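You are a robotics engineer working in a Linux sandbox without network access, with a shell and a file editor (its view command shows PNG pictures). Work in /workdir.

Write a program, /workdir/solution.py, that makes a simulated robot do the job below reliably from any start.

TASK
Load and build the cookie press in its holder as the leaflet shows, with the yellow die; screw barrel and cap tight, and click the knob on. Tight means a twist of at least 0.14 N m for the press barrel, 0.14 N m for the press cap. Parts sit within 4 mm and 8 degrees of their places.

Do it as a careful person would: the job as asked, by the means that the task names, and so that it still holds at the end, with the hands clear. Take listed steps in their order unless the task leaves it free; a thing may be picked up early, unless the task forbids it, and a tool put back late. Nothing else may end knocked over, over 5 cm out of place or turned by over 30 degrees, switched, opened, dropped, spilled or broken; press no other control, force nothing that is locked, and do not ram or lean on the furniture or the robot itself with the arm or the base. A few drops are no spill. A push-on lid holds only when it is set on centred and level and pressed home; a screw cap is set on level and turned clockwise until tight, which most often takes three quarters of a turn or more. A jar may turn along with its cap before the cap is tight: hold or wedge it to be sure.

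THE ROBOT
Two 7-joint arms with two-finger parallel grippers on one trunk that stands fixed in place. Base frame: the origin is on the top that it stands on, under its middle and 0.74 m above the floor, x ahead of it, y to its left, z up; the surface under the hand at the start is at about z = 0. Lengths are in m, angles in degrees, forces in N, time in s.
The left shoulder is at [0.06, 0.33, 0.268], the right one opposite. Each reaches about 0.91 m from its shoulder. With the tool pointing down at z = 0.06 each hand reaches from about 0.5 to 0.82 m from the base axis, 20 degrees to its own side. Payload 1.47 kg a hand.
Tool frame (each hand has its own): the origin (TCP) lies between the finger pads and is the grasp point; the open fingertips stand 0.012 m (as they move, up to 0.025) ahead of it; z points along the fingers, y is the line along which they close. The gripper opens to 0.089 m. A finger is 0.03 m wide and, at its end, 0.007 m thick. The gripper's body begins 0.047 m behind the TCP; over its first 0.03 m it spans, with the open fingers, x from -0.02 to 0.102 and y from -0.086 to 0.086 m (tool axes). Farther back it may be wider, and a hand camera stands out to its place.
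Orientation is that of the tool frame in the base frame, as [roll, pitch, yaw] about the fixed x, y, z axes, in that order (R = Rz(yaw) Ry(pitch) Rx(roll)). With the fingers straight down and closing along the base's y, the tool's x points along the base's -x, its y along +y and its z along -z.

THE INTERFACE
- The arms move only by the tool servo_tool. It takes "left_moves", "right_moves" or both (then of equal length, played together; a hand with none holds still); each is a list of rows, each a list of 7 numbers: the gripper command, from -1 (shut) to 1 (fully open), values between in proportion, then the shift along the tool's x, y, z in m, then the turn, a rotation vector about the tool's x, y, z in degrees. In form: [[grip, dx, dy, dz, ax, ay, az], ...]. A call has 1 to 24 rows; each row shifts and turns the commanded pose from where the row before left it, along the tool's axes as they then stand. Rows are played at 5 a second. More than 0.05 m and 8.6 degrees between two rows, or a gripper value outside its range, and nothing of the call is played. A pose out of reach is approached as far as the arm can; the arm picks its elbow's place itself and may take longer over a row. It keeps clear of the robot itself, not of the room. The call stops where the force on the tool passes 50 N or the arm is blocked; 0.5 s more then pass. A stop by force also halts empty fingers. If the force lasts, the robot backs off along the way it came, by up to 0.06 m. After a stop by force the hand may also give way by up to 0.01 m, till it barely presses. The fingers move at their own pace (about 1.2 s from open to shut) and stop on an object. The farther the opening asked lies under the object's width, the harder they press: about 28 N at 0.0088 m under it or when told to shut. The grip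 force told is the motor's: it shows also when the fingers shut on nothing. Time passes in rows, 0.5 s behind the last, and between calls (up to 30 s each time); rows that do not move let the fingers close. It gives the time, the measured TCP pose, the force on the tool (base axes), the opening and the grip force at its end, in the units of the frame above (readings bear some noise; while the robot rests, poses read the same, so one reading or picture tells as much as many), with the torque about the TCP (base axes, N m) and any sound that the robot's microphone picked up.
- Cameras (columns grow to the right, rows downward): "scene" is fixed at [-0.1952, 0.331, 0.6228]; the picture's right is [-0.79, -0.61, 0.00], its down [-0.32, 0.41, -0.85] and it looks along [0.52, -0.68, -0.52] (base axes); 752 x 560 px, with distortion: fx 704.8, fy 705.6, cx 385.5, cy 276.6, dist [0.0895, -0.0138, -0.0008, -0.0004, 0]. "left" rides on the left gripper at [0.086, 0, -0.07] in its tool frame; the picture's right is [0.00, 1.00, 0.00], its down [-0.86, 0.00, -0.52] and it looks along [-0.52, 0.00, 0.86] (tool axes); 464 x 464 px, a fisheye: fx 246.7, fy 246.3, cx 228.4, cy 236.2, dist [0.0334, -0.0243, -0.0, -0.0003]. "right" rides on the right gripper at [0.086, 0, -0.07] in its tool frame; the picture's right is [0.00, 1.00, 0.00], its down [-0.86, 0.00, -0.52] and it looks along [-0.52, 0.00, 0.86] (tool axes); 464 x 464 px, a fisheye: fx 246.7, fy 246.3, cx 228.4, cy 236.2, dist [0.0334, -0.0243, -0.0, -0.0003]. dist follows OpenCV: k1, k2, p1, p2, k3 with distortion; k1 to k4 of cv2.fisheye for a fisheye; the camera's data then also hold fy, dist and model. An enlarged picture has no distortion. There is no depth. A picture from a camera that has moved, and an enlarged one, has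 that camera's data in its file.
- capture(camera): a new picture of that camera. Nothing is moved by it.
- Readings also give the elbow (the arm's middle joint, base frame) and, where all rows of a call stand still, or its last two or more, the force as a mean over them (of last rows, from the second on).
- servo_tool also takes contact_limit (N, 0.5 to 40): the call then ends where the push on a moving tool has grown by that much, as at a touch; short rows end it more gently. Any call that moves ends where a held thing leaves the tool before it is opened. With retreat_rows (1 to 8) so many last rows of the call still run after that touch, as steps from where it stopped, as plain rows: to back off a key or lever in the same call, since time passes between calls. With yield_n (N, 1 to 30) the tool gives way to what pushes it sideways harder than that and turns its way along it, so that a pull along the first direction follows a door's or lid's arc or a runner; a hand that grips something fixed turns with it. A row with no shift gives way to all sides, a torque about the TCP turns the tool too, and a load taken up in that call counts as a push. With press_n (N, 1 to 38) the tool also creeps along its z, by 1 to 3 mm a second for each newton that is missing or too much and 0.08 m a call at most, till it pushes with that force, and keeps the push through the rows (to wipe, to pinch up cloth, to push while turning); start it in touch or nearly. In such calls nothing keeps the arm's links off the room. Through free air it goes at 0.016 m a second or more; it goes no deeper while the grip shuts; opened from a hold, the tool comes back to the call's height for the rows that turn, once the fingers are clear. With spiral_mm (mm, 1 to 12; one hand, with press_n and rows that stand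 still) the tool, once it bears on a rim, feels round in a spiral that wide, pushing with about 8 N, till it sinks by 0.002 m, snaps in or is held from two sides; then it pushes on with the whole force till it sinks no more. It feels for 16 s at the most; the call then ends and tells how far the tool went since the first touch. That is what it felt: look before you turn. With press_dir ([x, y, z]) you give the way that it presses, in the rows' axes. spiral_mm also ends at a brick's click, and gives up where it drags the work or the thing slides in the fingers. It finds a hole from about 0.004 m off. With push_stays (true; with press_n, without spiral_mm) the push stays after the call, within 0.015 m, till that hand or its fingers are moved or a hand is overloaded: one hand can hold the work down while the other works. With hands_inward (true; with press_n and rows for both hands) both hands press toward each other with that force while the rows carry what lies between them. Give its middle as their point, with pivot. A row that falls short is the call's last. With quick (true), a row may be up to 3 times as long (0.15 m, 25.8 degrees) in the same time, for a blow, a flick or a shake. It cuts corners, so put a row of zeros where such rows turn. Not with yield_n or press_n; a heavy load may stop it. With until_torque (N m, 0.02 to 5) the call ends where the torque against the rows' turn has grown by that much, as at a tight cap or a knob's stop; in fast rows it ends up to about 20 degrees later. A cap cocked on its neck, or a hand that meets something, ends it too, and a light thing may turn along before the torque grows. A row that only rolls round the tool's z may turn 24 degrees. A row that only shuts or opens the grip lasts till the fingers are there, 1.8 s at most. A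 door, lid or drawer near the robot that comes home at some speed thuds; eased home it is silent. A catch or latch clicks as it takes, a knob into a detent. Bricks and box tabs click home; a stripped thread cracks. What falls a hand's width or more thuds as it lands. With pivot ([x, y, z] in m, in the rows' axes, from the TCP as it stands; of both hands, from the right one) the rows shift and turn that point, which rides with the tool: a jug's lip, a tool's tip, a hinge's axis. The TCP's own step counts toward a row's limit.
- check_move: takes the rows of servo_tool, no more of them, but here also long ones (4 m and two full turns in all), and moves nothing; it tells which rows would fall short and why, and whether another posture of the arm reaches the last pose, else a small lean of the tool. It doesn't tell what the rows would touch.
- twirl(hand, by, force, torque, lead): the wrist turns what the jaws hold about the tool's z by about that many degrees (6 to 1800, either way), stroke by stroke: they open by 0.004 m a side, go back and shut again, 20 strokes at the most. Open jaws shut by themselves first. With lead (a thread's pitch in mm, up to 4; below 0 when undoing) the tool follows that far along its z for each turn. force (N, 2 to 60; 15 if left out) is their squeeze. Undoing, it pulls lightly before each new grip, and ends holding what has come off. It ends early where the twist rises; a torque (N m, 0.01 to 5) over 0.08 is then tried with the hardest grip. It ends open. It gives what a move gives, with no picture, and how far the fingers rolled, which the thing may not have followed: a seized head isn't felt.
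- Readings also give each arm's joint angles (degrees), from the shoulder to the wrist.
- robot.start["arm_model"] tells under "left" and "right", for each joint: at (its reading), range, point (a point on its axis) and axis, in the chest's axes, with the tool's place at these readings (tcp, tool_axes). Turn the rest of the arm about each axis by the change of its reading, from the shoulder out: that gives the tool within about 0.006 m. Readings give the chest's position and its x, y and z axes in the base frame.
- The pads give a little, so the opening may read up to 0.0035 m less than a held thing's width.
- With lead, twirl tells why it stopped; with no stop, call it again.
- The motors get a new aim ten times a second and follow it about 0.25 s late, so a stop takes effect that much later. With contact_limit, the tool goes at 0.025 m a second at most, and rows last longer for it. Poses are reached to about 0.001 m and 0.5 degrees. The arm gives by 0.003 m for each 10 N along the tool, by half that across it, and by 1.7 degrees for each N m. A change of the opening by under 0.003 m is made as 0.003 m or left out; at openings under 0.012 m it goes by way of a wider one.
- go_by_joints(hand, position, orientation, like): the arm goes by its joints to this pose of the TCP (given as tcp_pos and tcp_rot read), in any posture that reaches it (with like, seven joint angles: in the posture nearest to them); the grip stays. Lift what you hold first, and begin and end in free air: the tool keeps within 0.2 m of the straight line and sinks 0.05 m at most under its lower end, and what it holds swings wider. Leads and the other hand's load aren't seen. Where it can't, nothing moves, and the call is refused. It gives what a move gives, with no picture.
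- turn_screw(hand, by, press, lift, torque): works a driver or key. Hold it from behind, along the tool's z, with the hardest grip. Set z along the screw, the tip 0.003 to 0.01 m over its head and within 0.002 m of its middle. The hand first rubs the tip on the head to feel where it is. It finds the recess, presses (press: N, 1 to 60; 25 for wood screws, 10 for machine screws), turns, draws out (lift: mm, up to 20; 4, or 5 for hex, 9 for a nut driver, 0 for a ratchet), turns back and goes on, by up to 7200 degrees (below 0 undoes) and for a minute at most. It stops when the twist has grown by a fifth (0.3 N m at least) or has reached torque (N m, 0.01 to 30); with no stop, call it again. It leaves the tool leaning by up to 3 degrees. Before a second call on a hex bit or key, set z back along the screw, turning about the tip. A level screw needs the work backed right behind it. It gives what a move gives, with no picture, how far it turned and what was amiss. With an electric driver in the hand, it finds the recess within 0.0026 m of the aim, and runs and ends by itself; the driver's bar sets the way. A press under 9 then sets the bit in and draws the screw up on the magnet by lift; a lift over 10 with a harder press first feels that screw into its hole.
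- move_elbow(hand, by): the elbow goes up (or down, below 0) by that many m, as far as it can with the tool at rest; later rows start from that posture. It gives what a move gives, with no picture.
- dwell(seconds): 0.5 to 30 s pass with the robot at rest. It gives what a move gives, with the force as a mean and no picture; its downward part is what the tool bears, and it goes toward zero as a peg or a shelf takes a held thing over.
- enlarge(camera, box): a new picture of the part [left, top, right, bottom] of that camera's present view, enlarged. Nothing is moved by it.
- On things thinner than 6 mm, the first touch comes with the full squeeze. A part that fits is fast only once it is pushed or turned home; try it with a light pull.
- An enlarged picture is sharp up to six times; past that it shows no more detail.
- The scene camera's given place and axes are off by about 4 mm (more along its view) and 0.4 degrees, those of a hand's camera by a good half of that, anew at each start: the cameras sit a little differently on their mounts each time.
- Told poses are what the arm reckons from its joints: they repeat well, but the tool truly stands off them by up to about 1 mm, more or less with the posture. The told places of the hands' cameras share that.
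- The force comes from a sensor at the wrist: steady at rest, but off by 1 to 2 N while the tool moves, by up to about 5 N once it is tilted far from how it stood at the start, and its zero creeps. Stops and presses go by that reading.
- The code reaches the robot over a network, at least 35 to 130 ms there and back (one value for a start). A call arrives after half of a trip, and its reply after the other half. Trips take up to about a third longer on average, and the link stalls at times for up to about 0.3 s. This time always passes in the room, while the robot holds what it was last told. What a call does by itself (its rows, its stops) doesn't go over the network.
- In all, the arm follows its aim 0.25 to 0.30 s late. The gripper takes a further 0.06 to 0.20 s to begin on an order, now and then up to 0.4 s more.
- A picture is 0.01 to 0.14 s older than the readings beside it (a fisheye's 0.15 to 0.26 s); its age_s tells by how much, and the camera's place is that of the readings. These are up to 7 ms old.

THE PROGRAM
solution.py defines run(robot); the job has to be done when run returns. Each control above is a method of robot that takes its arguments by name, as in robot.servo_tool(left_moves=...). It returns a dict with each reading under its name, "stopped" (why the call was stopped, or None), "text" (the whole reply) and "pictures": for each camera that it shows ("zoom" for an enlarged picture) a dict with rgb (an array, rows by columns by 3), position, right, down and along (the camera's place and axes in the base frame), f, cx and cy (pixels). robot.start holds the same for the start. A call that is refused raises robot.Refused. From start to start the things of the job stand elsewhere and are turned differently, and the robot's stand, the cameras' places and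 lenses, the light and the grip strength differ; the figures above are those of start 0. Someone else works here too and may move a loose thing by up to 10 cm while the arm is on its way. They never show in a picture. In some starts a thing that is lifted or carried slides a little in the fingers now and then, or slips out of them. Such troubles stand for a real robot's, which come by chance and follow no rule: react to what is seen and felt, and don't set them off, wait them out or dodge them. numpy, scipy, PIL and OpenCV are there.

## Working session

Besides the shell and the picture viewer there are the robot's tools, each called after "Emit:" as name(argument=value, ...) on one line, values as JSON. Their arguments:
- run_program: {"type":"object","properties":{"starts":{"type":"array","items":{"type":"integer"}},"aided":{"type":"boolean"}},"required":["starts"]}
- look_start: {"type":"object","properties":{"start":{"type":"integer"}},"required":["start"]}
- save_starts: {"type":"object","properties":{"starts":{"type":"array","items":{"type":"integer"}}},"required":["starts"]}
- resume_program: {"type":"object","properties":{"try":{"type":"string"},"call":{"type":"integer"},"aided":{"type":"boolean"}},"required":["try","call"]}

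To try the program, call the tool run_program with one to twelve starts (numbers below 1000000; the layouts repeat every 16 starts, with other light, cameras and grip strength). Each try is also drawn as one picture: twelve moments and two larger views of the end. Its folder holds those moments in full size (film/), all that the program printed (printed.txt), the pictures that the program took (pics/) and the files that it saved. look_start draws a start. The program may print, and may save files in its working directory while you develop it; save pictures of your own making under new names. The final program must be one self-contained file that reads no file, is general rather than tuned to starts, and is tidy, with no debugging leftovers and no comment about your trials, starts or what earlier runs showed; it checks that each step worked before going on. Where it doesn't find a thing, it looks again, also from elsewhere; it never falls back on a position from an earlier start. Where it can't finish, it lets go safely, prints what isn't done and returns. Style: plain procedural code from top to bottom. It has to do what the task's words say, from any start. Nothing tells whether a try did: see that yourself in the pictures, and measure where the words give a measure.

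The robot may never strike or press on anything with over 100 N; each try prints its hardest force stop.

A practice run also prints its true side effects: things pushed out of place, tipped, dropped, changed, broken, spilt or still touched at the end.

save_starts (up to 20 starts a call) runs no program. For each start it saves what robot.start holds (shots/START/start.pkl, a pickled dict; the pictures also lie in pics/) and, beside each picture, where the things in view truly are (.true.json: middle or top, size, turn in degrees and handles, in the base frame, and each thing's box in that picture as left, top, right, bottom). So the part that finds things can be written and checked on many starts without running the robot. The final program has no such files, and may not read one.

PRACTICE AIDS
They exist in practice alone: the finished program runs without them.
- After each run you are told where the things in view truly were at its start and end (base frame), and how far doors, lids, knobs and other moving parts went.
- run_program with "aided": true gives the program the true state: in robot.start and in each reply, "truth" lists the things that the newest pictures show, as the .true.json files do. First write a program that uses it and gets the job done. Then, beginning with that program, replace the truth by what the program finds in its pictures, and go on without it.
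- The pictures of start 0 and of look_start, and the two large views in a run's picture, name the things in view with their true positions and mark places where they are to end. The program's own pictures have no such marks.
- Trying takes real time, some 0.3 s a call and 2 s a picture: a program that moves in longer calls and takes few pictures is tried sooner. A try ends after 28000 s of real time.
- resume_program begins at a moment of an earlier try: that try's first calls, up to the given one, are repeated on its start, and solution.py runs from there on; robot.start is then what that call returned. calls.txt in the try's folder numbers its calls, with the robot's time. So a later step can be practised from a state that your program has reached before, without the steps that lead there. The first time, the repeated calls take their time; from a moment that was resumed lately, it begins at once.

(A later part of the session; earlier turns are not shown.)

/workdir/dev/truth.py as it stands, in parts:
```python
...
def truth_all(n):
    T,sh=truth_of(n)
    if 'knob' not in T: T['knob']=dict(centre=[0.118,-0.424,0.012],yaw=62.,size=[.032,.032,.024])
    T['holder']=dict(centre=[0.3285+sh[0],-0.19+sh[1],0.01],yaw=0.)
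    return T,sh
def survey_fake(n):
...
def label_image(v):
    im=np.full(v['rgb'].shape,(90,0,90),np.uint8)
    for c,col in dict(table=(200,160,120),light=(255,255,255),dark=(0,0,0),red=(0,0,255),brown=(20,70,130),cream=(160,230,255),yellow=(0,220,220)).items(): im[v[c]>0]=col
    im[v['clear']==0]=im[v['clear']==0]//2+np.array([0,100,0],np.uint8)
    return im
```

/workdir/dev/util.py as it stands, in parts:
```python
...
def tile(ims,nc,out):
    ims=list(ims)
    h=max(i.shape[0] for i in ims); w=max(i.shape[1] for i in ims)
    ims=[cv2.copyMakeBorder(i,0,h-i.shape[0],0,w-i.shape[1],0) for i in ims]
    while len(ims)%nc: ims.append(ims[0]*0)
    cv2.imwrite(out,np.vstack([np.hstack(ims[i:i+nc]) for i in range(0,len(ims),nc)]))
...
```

```bash
cd /workdir; cat dev/truth.py dev/util.py dev/t.py dev/e6.py; cat dev/mont.py
```

```text
import pickle,json,glob,sys,time
np.set_printoptions(precision=4,suppress=True,linewidth=170)
exec(open('/workdir/dev/util.py').read())
class Fake: pass
def truth_of(i):
    T={}
    for cam in ['scene','left','right']:
        for t in json.load(open(f'/workdir/shots/{i%16}/pics/000_{cam}.true.json'))['things']:
            T[(t['name'],tuple(t['centre']))]=t
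    T=list(T.values()); out={}
    dies=[t for t in T if t['name']=='press die' and t['yaw']==-90 and t['tilt']==0]
    blue=max(dies,key=lambda t:t['centre'][0])
    for t in T:
        n=t['name'].replace('press ','').replace(' dough','')
        if t in dies: n='blue' if t is blue else 'green'
        if n=='leaflet' and t['centre'][1]>0.1: n='leaflet2'
        while n in out: n+='_'
        out[n]=t
    sh=np.array(blue['centre'][:2])-[0.343,0.01]
    return out,sh
def fake(i):
    r=Fake(); r.start=pickle.load(open(f'/workdir/shots/{i}/start.pkl','rb'))
    S.clear(); S['robot']=r; S['now']=dict(r.start); S['arm']={h:learn_arm(h) for h in HANDS}
    return r
def survey_views(n,run=None):
    d=run or glob.glob(f'/workdir/runs/01[56]_start{n}')[0]
    fs=[f for f in sorted(glob.glob(d+'/pics/*.png')) if ('_left' in f or '_right' in f) and '/000_' not in f][:8]
    return [dict(corrected(load(f),np.zeros(6)),hand='left' if '_left' in f else 'right') for f in fs]
SURV=[16,17,18,19,20,21,22,23,24,25,26,27,30,31]
def truth_all(n):
    T,sh=truth_of(n)
    if 'knob' not in T: T['knob']=dict(centre=[0.118,-0.424,0.012],yaw=62.,size=[.032,.032,.024])
    T['holder']=dict(centre=[0.3285+sh[0],-0.19+sh[1],0.01],yaw=0.)
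    return T,sh
def survey_fake(n):
    fake(n%16); S['offset']={h:np.zeros(6) for h in HANDS}; out=[]
    d=glob.glob(f'/workdir/runs/01[56]_start{n}')[0]
    fs=[f for f in sorted(glob.glob(d+'/pics/*.png')) if ('_left' in f or '_right' in f) and '/000_' not in f][:8]
    Q=[[-30,-54,25,139,20,92,j] for j in (-164,-104,-14,76)]+[[59,-14,0,116,0,78,j] for j in (-111,-31,59,149)]
    S['lens']={h:learn_lens(h) for h in HANDS}
    for f,q in zip(fs,Q):
        h='left' if '_left' in f else 'right'; pic=load(f); v=corrected(pic,np.zeros(6))
        R=v['axes']@S['lens'][h]['axes'].T; p=v['eye']-R@S['lens'][h]['eye']
        q,_=inverse(h,p,R[None],[q]); S['now'][h+'_joint angles']=q[0]; S['now'][OTHER[h]+'_joint angles']=PARKED[OTHER[h]]
        out.append(hand_view(h,pic))
    S['table']={h:table_colour([v for v in out if v['hand']==h]) for h in HANDS}
    return [mark_colours(v) for v in out]
def label_image(v):
    im=np.full(v['rgb'].shape,(90,0,90),np.uint8)
    for c,col in dict(table=(200,160,120),light=(255,255,255),dark=(0,0,0),red=(0,0,255),brown=(20,70,130),cream=(160,230,255),yellow=(0,220,220)).items(): im[v[c]>0]=col
    im[v['clear']==0]=im[v['clear']==0]//2+np.array([0,100,0],np.uint8)
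    return im
import json,glob
def load(f):
    c=json.load(open(f.replace('.png','.json')))
    for k in ('position','right','down','along','dist'):
        if k in c: c[k]=np.array(c[k],float)
    c['rgb']=cv2.imread(f)[:,:,::-1].copy()
    return c
def tile(ims,nc,out):
    ims=list(ims)
    h=max(i.shape[0] for i in ims); w=max(i.shape[1] for i in ims)
    ims=[cv2.copyMakeBorder(i,0,h-i.shape[0],0,w-i.shape[1],0) for i in ims]
    while len(ims)%nc: ims.append(ims[0]*0)
    cv2.imwrite(out,np.vstack([np.hstack(ims[i:i+nc]) for i in range(0,len(ims),nc)]))
def draw_body(im,view,body,pose,col=(0,255,0),sc=1):
    _,px,n=outline(view,body@pose[1].T+pose[0])
    for u in px[::2]: cv2.circle(im,tuple(np.round((u+0.5)*sc*8-4).astype(int)),4,col,-1,cv2.LINE_AA,3)
exec(open('/workdir/dev/truth.py').read())
for n in SURV:
    t0=time.time(); views=survey_fake(n); T,sh=truth_all(n); t1=time.time(); find_room(views); t2=time.time()
    L=S['leaflets']; s='%d wall %+.0f '%(n,(S['walls'][0][0,3]+0.54-sh[1])*1000)
    for l in L:
        back=l[4,:3]; side=l[2,:3]; m=back*(l[4,3]-0.2)+side*(l[2,3]-0.215); c=m+0.0965*back
        s+='L(%.0f,%.0f,%.0f) '%(c[0]*1000,c[1]*1000,np.degrees(np.arctan2(back[1],back[0])))
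    s+='T%s'%(T['leaflet']['centre'][:2],)
    for name in BODY:
        sc,pose=find(name,views,S['worktop'])
        if pose is None: s+=' %s NONE'%name; continue
        e=np.linalg.norm(middle_of(name,pose)[:2]-T[name]['centre'][:2])*1000
        s+=' %s %.2f/%.0f%s'%(name[:3],sc,e,'' if pose[1][2,2]>.9 else 'L' if pose[1][2,2]>-.9 else 'I')
    print(s,'| %.1f %.1f %.1f'%(t1-t0,t2-t1,time.time()-t2))
    if n==24: tile([label_image(v) for v in views],4,'v/a.png')
def run(robot):
    S.clear(); S.update(robot=robot,now=robot.start,grip={h:1.0 for h in HANDS},offset={h:np.zeros(6) for h in HANDS},random=np.random.default_rng(0),headroom=0.27)
    S['arm']={h:learn_arm(h) for h in HANDS}; S['lens']={h:learn_lens(h) for h in HANDS}
    b=other_arm('left'); S['walls']=[np.array([[0,1,0,(b[:,1]-b[:,3]).min()-0.02]])]; S['leaflets']=[]
    balls=hand_balls(0.089)
    for hand,spot in (('right',(0.30,-0.28,0.32)),('left',(0.27,-0.02,0.32))):
        assert travel(OTHER[hand],PARKED[OTHER[hand]],balls,[])
        for yaws in ((150,120),(90,60),(0,-20),(-90,-60)) if hand=='right' else ((-170,-150),(-90,-60),(0,20),(90,60)):
            R=np.array([tool_axes(float(y)) for y in yaws])
            k,q=postures(hand,np.array(spot),R)
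            cl=clearance(hand,q,balls,[],other_arm(hand)); sc=np.minimum(cl,0.015)-np.abs(q[:,2])*1e-4-k*0.003
            j=np.argmax(sc); assert travel(hand,q[j],balls,[])
            wide_view(hand)
import sys,cv2,numpy as np
out,nc,sz=sys.argv[1],int(sys.argv[2]),int(sys.argv[3])
ims=[]
for f in sys.argv[4:]:
    im=cv2.imread(f); s=sz/max(im.shape[:2])
    im=cv2.resize(im,None,fx=s,fy=s,interpolation=cv2.INTER_AREA if s<1 else cv2.INTER_CUBIC)
    cv2.putText(im,f.split('/')[-1].split('.')[0],(3,14),0,0.5,(255,0,255),1)
    ims.append(im)
h=max(i.shape[0] for i in ims); w=max(i.shape[1] for i in ims)
ims=[cv2.copyMakeBorder(i,0,h-i.shape[0],0,w-i.shape[1],0) for i in ims]
while len(ims)%nc: ims.append(ims[0]*0)
cv2.imwrite(out,np.vstack([np.hstack(ims[i:i+nc]) for i in range(0,len(ims),nc)]))
```

```bash
cd /workdir; cat src/[a-f]_*.py dev/t.py > /tmp/t.py; time python3 /tmp/t.py
```

```text
16 wall +8 L(622,334,0) L(623,-186,1) T[0.625, -0.188] hol 0.95/1 rin 0.73/2 die 0.72/0 bar 0.85/2L coc 0.70/0 van 0.87/1 pis 0.77/3 cap 0.86/1 kno 0.66/8 | 0.2 0.3 1.8
17 wall +12 L(622,330,0) L(617,-188,1) T[0.622, -0.19] hol 0.95/1 rin 0.81/1 die 0.68/2 bar 0.66/21L coc 0.75/5L van 0.87/2 pis 0.53/354 cap 0.85/2 kno 0.80/2 | 0.2 0.2 1.8
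18 wall +14 L(616,238,0) L(611,-296,1) T[0.614, -0.295] hol 0.89/2 rin 0.66/3 die 0.61/461 bar 0.80/1L coc 0.70/1 van 0.75/3 pis 0.71/1 cap 0.68/260 kno 0.69/2I | 0.2 0.2 1.9
19 wall +10 L(618,238,0) L(616,-288,0) T[0.622, -0.29] hol 0.95/1 rin 0.70/1 die 0.67/2 bar 0.75/5L coc 0.70/2L van 0.84/2 pis 0.73/4 cap 0.86/2 kno 0.71/8 | 0.2 0.2 2.0
20 wall +8 L(596,-214,5) L(622,332,0) T[0.602, -0.214] hol 0.95/2 rin 0.78/2 die 0.69/2 bar 0.87/2L coc 0.75/4L van 0.86/2 pis 0.77/4 cap 0.82/1 kno 0.79/2L | 0.1 0.2 1.6
21 wall +6 L(599,-194,1) L(620,326,0) T[0.603, -0.192] hol 0.92/3 rin 0.71/4 die 0.63/514 bar 0.81/2L coc 0.72/2 van 0.80/3 pis 0.67/2 cap 0.80/1 kno 0.69/3 | 0.2 0.2 1.9
22 wall +6 L(570,-140,0) L(572,380,0) T[0.572, -0.14] hol 0.97/1 rin 0.79/2 die 0.72/1 bar 0.80/4L coc 0.69/1L van 0.87/1 pis 0.78/2 cap 0.85/2 kno 0.85/2 | 0.2 0.2 1.9
23 wall +4 L(624,338,0) L(619,-164,1) T[0.621, -0.163] hol 0.94/1 rin 0.63/5 die 0.57/460 bar 0.83/2L coc 0.74/1L van 0.86/2 pis 0.74/2 cap 0.83/2 kno 0.78/4 | 0.2 0.2 1.8
24 wall +6 L(524,-184,0) L(520,332,1) T[0.524, -0.185] hol 0.89/2 rin 0.62/4 die 0.64/342 bar 0.83/1L coc 0.67/3 van 0.81/1 pis 0.71/1 cap 0.79/2 kno 0.62/2 | 0.2 0.2 1.7
25 wall +8 L(620,217,-3) L(599,-221,-3) T[0.603, -0.125] hol 0.95/1 rin 0.72/3 die 0.68/2 bar 0.57/520L coc 0.73/2 van 0.86/1 pis 0.74/3 cap 0.86/1 kno 0.76/3 | 0.2 0.2 1.7
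26 wall +4 L(526,-164,0) L(520,387,2) T[0.525, -0.162] hol 0.93/2 rin 0.71/3 die 0.63/451 bar 0.82/3L coc 0.53/3L van 0.82/2 pis 0.81/1 cap 0.81/3 kno 0.74/4 | 0.2 0.2 1.6
27 wall +6 L(576,-160,0) L(570,334,0) T[0.576, -0.161] hol 0.92/2 rin 0.74/3 die 0.70/1 bar 0.82/2L coc 0.71/2 van 0.78/0 pis 0.69/2 cap 0.81/4 kno 0.75/4 | 0.2 0.2 1.7
30 wall +4 L(572,-140,0) L(572,382,0) T[0.572, -0.14] hol 0.97/2 rin 0.75/3 die 0.73/1 bar 0.87/2L coc 0.75/2 van 0.86/3 pis 0.77/3 cap 0.85/3 kno 0.68/3L | 0.2 0.2 1.6
31 wall +6 L(582,-270,-1) L(620,334,0) T[0.583, -0.268] hol 0.95/2 rin 0.72/3 die 0.69/2 bar 0.86/4L coc 0.73/2 van 0.86/2 pis 0.68/4 cap 0.85/1 kno 0.64/6 | 0.2 0.2 1.6
real	0m30.785s
user	0m31.805s
sys	0m0.667s
```

View /workdir/start0/pics/000_scene.png

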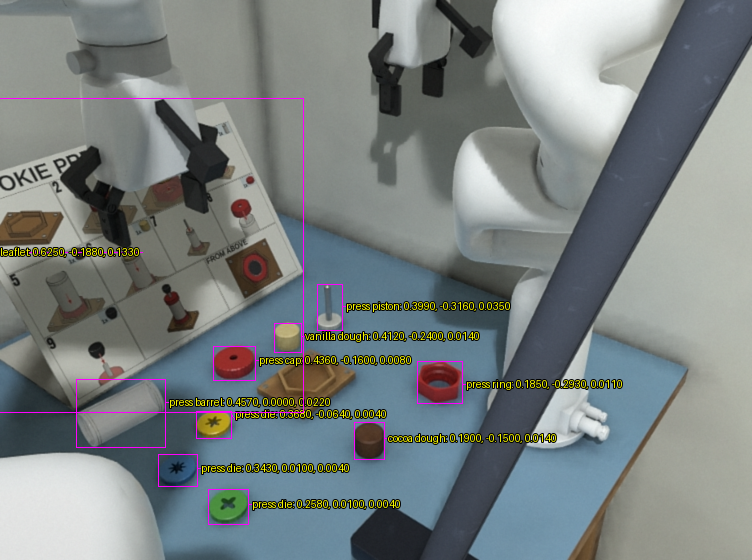

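```bash
cd /workdir; cat dev/e5_full.py | head -200; cat dev/e4.py
```

```text
def run(robot):
    resume(robot); h='right'; S['grip'][h]=-1
    set_grip(h,0.06); move(h,np.r_[H[:2],0.2]); R=tool_axes(90); goto(h,np.r_[H[:2],0.2],R); close_view(h,np.r_[H[:2],0.08],0.07)
    def over(z,z1,lim):
        goto(h,[H[0],H[1],z+0.17],R); move(h,np.r_[H[:2],z+z1+0.004],R); align(h,np.r_[H[:2],z+z1+0.004],R); sh(h,'over'); close_view(h,np.r_[H[:2],z1],0.05)
    for n,g in (('cocoa',0.030),('vanilla',0.030)):
        z=pick(h,n,90,0.019,0.035,g)
        over(z,0.113,3)
        move(h,np.r_[H[:2],z+0.113-0.019+0.002],R,pace=0.003,contact_limit=3); sh(h,'down')
        set_grip(h,0.05); sh(h,'open'); move(h,np.r_[H[:2],0.2],R); close_view(h,np.r_[H[:2],0.08],0.07)
    z=pick(h,'piston',90,0.05,0.009)
    over(z,0.113,3)
    move(h,np.r_[H[:2],z+0.07],R,pace=0.003,contact_limit=3); sh(h,'down')
    set_grip(h,0.03); sh(h,'open'); move(h,np.r_[H[:2],0.22],R); close_view(h,np.r_[H[:2],0.12],0.05);scene(np.r_[H[:2],0.08],0.09)
    z=pick(h,'cap',90,0.002,0.054)
    over(z,0.15,3)
    move(h,np.r_[H[:2],z+0.1],R,pace=0.003,contact_limit=4); sh(h,'down'); close_view(h,np.r_[H[:2],0.12],0.05);scene(np.r_[H[:2],0.08],0.09)
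    for stroke in range(6):
        for i in range(1):
            r=play(h,[[0,0,0,0,0,10]]*16,press_n=4,until_torque=0.12); sh(h,'turn %d'%i)
            if r or S['now'][h+'_torque'][2]>0.15: break
        if r or S['now'][h+'_torque'][2]>0.15: break
        set_grip(h,0.064); play(h,[[0,0,0,0,0,-20]]*8); set_grip(h,0.0); sh(h,'shut')
    for i in range(8):
        play(h,[[0,0,0,0,0,2]]); sh(h)
        if S['now'][h+'_torque'][2]>0.3: break
    set_grip(h,0.07); move(h,np.r_[H[:2],0.22]); goto(h,np.r_[H[:2],0.22],R); close_view(h,np.r_[H[:2],0.12],0.05);scene(np.r_[H[:2],0.08],0.09)
    move(h,np.r_[H[:2],0.25]);goto(h,np.r_[T['knob'],0.25],tool_axes(-30)); z=pick(h,'knob',-30,0.005,0.031)
    over(z,0.15,3)
    move(h,np.r_[H[:2],z+0.13],R,pace=0.002,contact_limit=3); sh(h,'down'); close_view(h,np.r_[H[:2],0.15],0.05);scene(np.r_[H[:2],0.08],0.09)
    for i in range(24):
        play(h,[[0,0,0.001,0,0,0]]); sh(h,'press %d'%i)
        if 'click' in S['now']['text'] or S['now'][h+'_wrist_force'][2]>18: print(S['now']['text'][-300:]); break
    set_grip(h,0.05); move(h,np.r_[H[:2],0.24]); close_view(h,np.r_[H[:2],0.12],0.06);scene(np.r_[H[:2],0.08],0.09)
np.set_printoptions(precision=4,suppress=True,linewidth=170)
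def setup(robot):
    S.clear(); S.update(robot=robot,now=robot.start,grip={h:1.0 for h in HANDS},offset={h:np.zeros(6) for h in HANDS},random=np.random.default_rng(0))
    S['arm']={h:learn_arm(h) for h in HANDS}; S['lens']={h:learn_lens(h) for h in HANDS}
    S['walls']=[np.array([[0,1,0,-0.54]])]; back=turn(UP,-4.)[:,0]
    S['leaflets']=[wedge(np.array([0.603,-0.125,0])-0.0965*back,back,0.42)]
def goto(h,p,R,posts=[]):
    balls=hand_balls(opening(h))
    k,q=postures(h,np.array(p),R[None]); cl=np.minimum(clearance(h,q,balls,posts),0.02)-np.abs(q[:,2])*1e-4
    assert travel(h,q[np.argmax(cl)],balls,posts)
def st(h,tag=''):
    r=S['now']; print(tag,'t',r['time_s'],r[h+'_tcp_pos'],r[h+'_tcp_rot'],'F',r[h+'_wrist_force'],'T',r[h+'_torque'],'w',r[h+'_width'],r[h+'_finger_force'],r['stopped'],{k:v for k,v in r.items() if not k.startswith(('left_','right_','chest','time','text','stopped','pictures','truth','left joints','right joints','hardest','stops so','arm_model'))})
T=dict(ring=(0.434,0.063),die=(0.411,-0.203),cocoa=(0.443,-0.288),vanilla=(0.242,-0.164),piston=(0.295,-0.368),barrel=(0.433,-0.04),cap=(0.255,-0.092),knob=(0.339,-0.298))
H=np.array([0.3286,-0.1903,-0.36]); OFF=np.array([0.94,-0.71,-3.72,-2.4,1.83,1.11])/1000
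def scene(p,r=0.07):
    v=corrected(S['scene'],np.zeros(6)); m=project(v,np.array(p)); half=r/np.linalg.norm(p-v['eye'])*v['f']
    call('enlarge',camera='scene',box=np.r_[m-half,m+half].astype(int).tolist())
import pickle
S0=None
def pick(h,n,yaw,tipz,width,grip=0.0,pyaw=0.):
    c=np.r_[T[n],0]+[0.0005,-0.0005,0]; R=tool_axes(yaw)
    set_grip(h,min(width+0.02,0.089))
    goto(h,[c[0],c[1],0.125+(0.05 if n in('barrel','piston') else 0)],R)
    v=close_view(h,c+[0,0,BODY[n][:,2].max()/2],0.06 if n=='barrel' else 0.04)
    if n not in('barrel','knob'):
        (c,Rp),sup=fit_outline(v,warmth(v),BODY[n],(c,turn(UP,pyaw)),np.eye(3)[:2],[UP] if n=='ring' else []); print(n,c,sup)
    z=tipz+tip_reach(width)
    move(h,[c[0],c[1],z+0.01],R); align(h,np.array([c[0],c[1],z]),R); st(h,'at '+n)
    set_grip(h,grip); st(h,'gripped')
    move(h,[c[0],c[1],z+0.17],R); st(h,'lifted')
    close_view(h,tool_pose(h)[0]-[0,0,0.02],0.06)
    return z
def resume(robot):
    s0=pickle.load(open('/workdir/shots/9/start.pkl','rb')); now=robot.start
    robot.start=s0; setup(robot); S['now']=now; S['offset']['right']=OFF; S['scene']=dict(s0['pictures']['scene'],model=None)
def sh(h,tag=''):
    r=S['now']; print(tag,r[h+'_tcp_pos'],'yaw',r[h+'_tcp_rot'][2],'F',r[h+'_wrist_force'],'Tz',r[h+'_torque'][2],'w',r[h+'_width'],r[h+'_finger_force'],(r['stopped'] or '')[:70],{k:v for k,v in r.items() if not k.startswith(('left','right','chest','time','text','stopped','pictures','truth','hardest','stops so','arm_model'))} or '')
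st=sh
```

```bash
cd /workdir; cat > dev/t2.py <<'E'
exec(open('/workdir/dev/truth.py').read())
n=int(sys.argv[1]); views=survey_fake(n)
idx=[int(a) for a in sys.argv[2:]] or range(8)
tile([views[i]['rgb'][:,:,::-1] for i in idx]+[label_image(views[i]) for i in idx],len(idx),'v/a.png')
E
cat src/[a-f]_*.py dev/t2.py > /tmp/t2.py; python3 /tmp/t2.py 24 0 2 5 7; python3 - <<'E'
exec(open('/workdir/src/a_head.py').read())
exec(open('/workdir/dev/truth.py').read())
for n in range(16):
    T,sh=truth_all(n)
    print(n,' '.join('%s(%.0f,%.0f%s)'%(k[:5],v['centre'][0]*1000,v['centre'][1]*1000,(',y%.0f'%v['yaw']) if k in('barrel','leaflet') else '') for k,v in T.items()))
E
```

```text
0 ring(185,-293) die(368,-64) cocoa(190,-150) vanil(412,-240) pisto(399,-316) barre(457,0,y82) cap(436,-160) knob(142,-440) blue(343,10) green(258,10) leafl(625,-188,y-90) round(408,145) hexag(328,145) squar(248,153) mould(438,230) mould(243,212) holde(328,-190)
1 ring(216,-120) die(305,-337) cocoa(418,-476) vanil(229,-229) pisto(298,-492) barre(464,-187,y-6) cap(386,-360) knob(392,-94) blue(343,10) leafl(622,-190,y-90) green(258,10) round(408,145) hexag(328,145) squar(248,153) holde(328,-190)
2 ring(160,-442) die(283,-394) cocoa(430,-280) vanil(359,-458) pisto(142,-259) barre(417,-182,y83) cap(389,-560) knob(419,-378) round(408,45) leafl(614,-295,y-90) hexag(328,45) blue(343,-90) squar(248,53) green(258,-90) mould(438,130) mould(243,112) holde(328,-290)
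3 ring(361,-457) die(420,-227) cocoa(196,-367) vanil(466,-484) pisto(274,-413) barre(439,-350,y-164) cap(315,-176) knob(134,-428) round(408,45) blue(343,-90) hexag(328,45) leafl(622,-290,y-90) green(258,-90) mould(438,130) squar(248,53) mould(243,112) holde(328,-290)
4 ring(206,-125) die(295,-284) cocoa(419,-391) vanil(316,-374) pisto(418,-159) barre(424,78,y172) cap(90,-220) knob(319,-66) blue(343,10) green(258,10) leafl(602,-214,y-86) round(408,145) hexag(328,145) squar(248,153) mould(438,230) mould(243,212) holde(328,-190)
5 ring(189,-70) die(181,-310) cocoa(458,-259) vanil(279,-399) pisto(453,-331) barre(301,-72,y72) cap(358,-430) knob(441,-38) leafl(603,-192,y-90) blue(343,10) round(408,145) green(258,10) hexag(328,145) mould(438,230) squar(248,153) mould(243,212) holde(328,-190)
6 ring(376,80) die(246,-17) cocoa(141,-128) vanil(275,-440) pisto(356,-309) barre(393,-225,y-149) cap(405,-127) knob(337,-1) blue(293,60) leafl(572,-140,y-90) round(358,195) hexag(278,195) green(208,60) mould(388,280) squar(198,203) mould(193,262) holde(278,-140)
7 ring(113,-16) die(111,-196) cocoa(473,-43) vanil(388,-301) pisto(362,-363) barre(246,-180,y63) cap(280,-353) knob(208,-363) leafl(621,-163,y-90) blue(343,10) round(408,145) hexag(328,145) mould(438,230) green(258,10) squar(248,153) leafl(622,340) holde(328,-190)
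8 ring(135,-89) die(331,-189) cocoa(366,-119) vanil(247,-48) pisto(212,-297) barre(340,64,y100) cap(29,-125) knob(285,-489) leafl(524,-185,y-90) blue(243,10) round(308,145) hexag(228,145) green(158,10) mould(338,230) holde(228,-190)
9 ring(434,63) die(411,-203) cocoa(443,-288) vanil(242,-164) pisto(295,-368) barre(433,-40,y-90) cap(255,-92) knob(339,-298) leafl(603,-125,y-94) blue(343,10) round(408,145) green(258,10) hexag(328,145) mould(438,230) squar(248,153) mould(243,212) holde(328,-190)
10 ring(145,-50) die(63,-176) cocoa(81,84) vanil(367,-186) pisto(358,-273) barre(341,42,y-24) cap(310,-413) knob(265,-231) leafl(525,-162,y-90) blue(243,60) round(308,195) hexag(228,195) mould(338,280) green(158,60) holde(228,-140)
11 ring(173,-149) die(264,-85) cocoa(392,-148) vanil(189,-282) pisto(273,-374) barre(387,10,y158) cap(417,-273) knob(188,-356) leafl(576,-161,y-90) blue(293,10) round(358,145) green(208,10) hexag(278,145) squar(198,153) mould(388,230) holde(278,-190)
12 ring(187,-106) die(228,-207) cocoa(261,-121) vanil(350,-334) pisto(190,-297) barre(424,-290,y-109) cap(457,-150) knob(320,-468) leafl(622,-190,y-90) blue(343,10) round(408,145) green(258,10) hexag(328,145) mould(438,230) squar(248,153) mould(243,212) holde(328,-190)
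13 ring(226,-184) die(389,-341) cocoa(380,-86) vanil(196,-423) pisto(239,-65) barre(447,-216,y6) cap(396,-430) knob(288,-323) leafl(622,-190,y-90) blue(343,10) round(408,145) hexag(328,145) green(258,10) mould(438,230) squar(248,153) mould(243,212) holde(328,-190)
14 ring(190,-165) die(365,-217) cocoa(395,-296) vanil(209,-412) pisto(368,-3) barre(342,-90,y93) cap(327,-378) knob(161,-83) leafl(572,-140,y-90) blue(293,60) round(358,195) hexag(278,195) green(208,60) mould(388,280) squar(198,203) leafl(572,390) holde(278,-140)
15 ring(182,-285) die(389,-84) cocoa(288,-298) vanil(215,-364) pisto(298,-409) barre(471,9,y93) cap(195,-79) blue(343,10) leafl(583,-268,y-92) round(408,145) hexag(328,145) green(258,10) mould(438,230) squar(248,153) mould(243,212) leafl(622,340) knob(118,-424) holde(328,-190)
```

View /workdir/v/a.png

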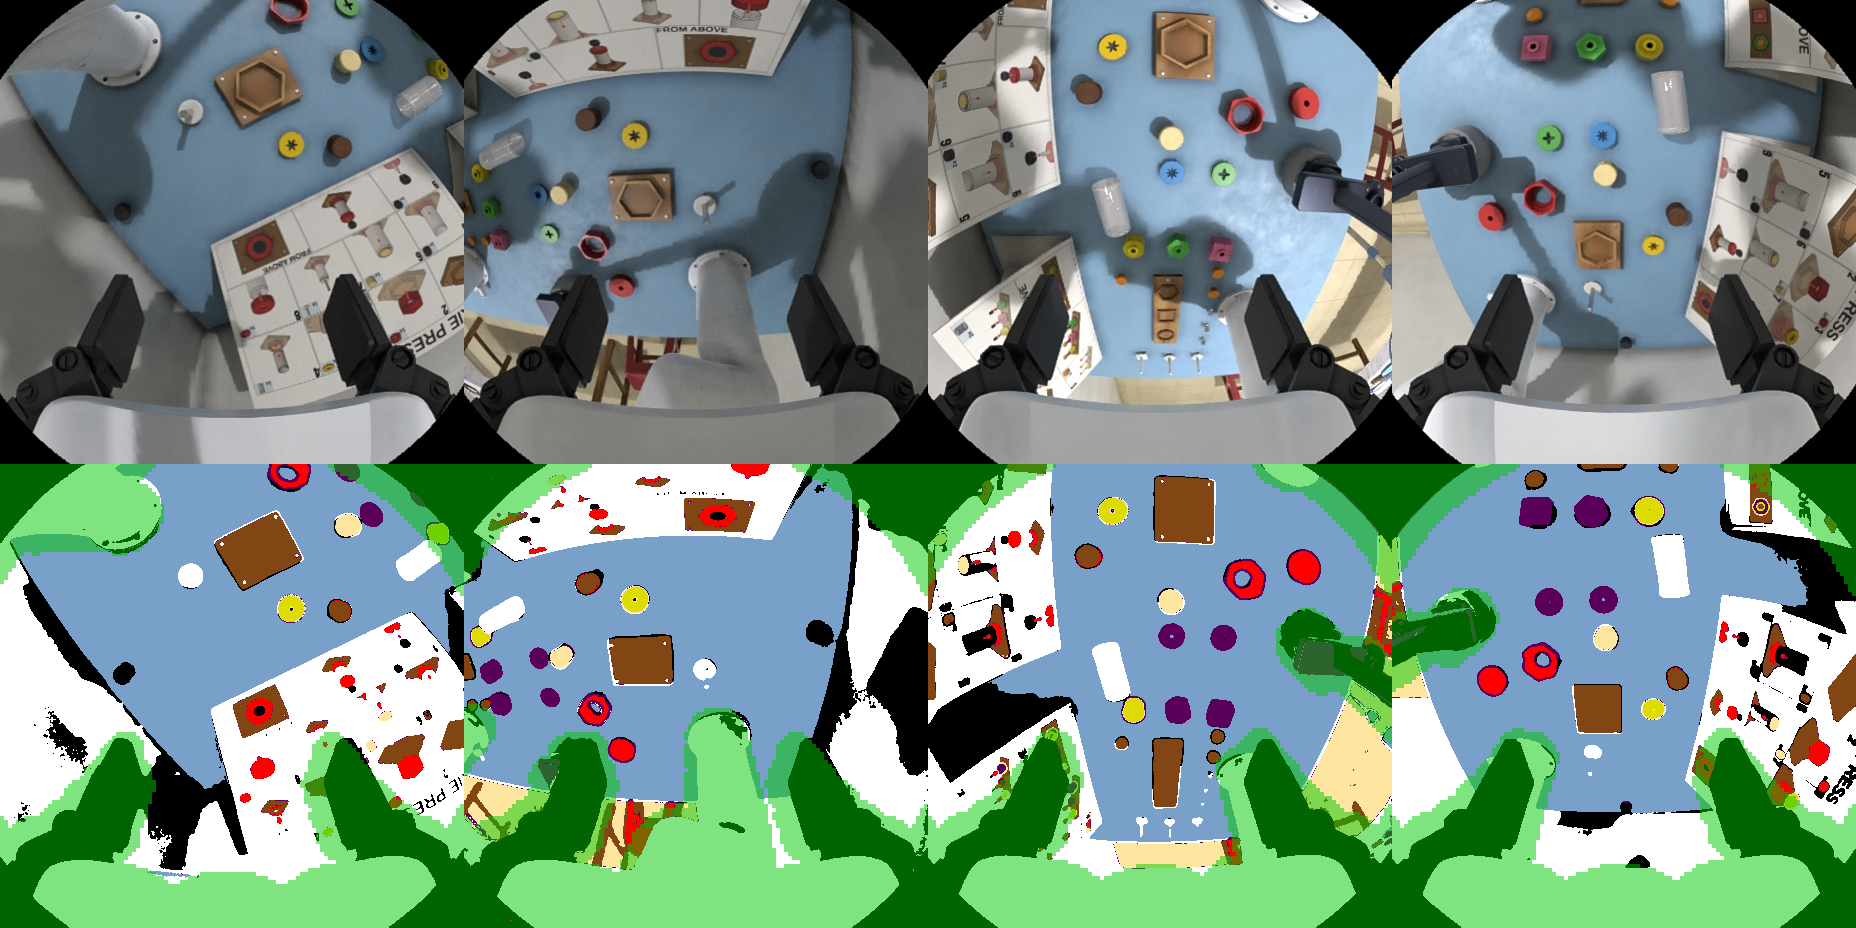

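```bash
cd /workdir; python3 /tmp/t2.py 17 0 1 2 5; cp v/a.png v/b.png; python3 /tmp/t2.py 25 1 2 5 6
```

```text
(no output)
```

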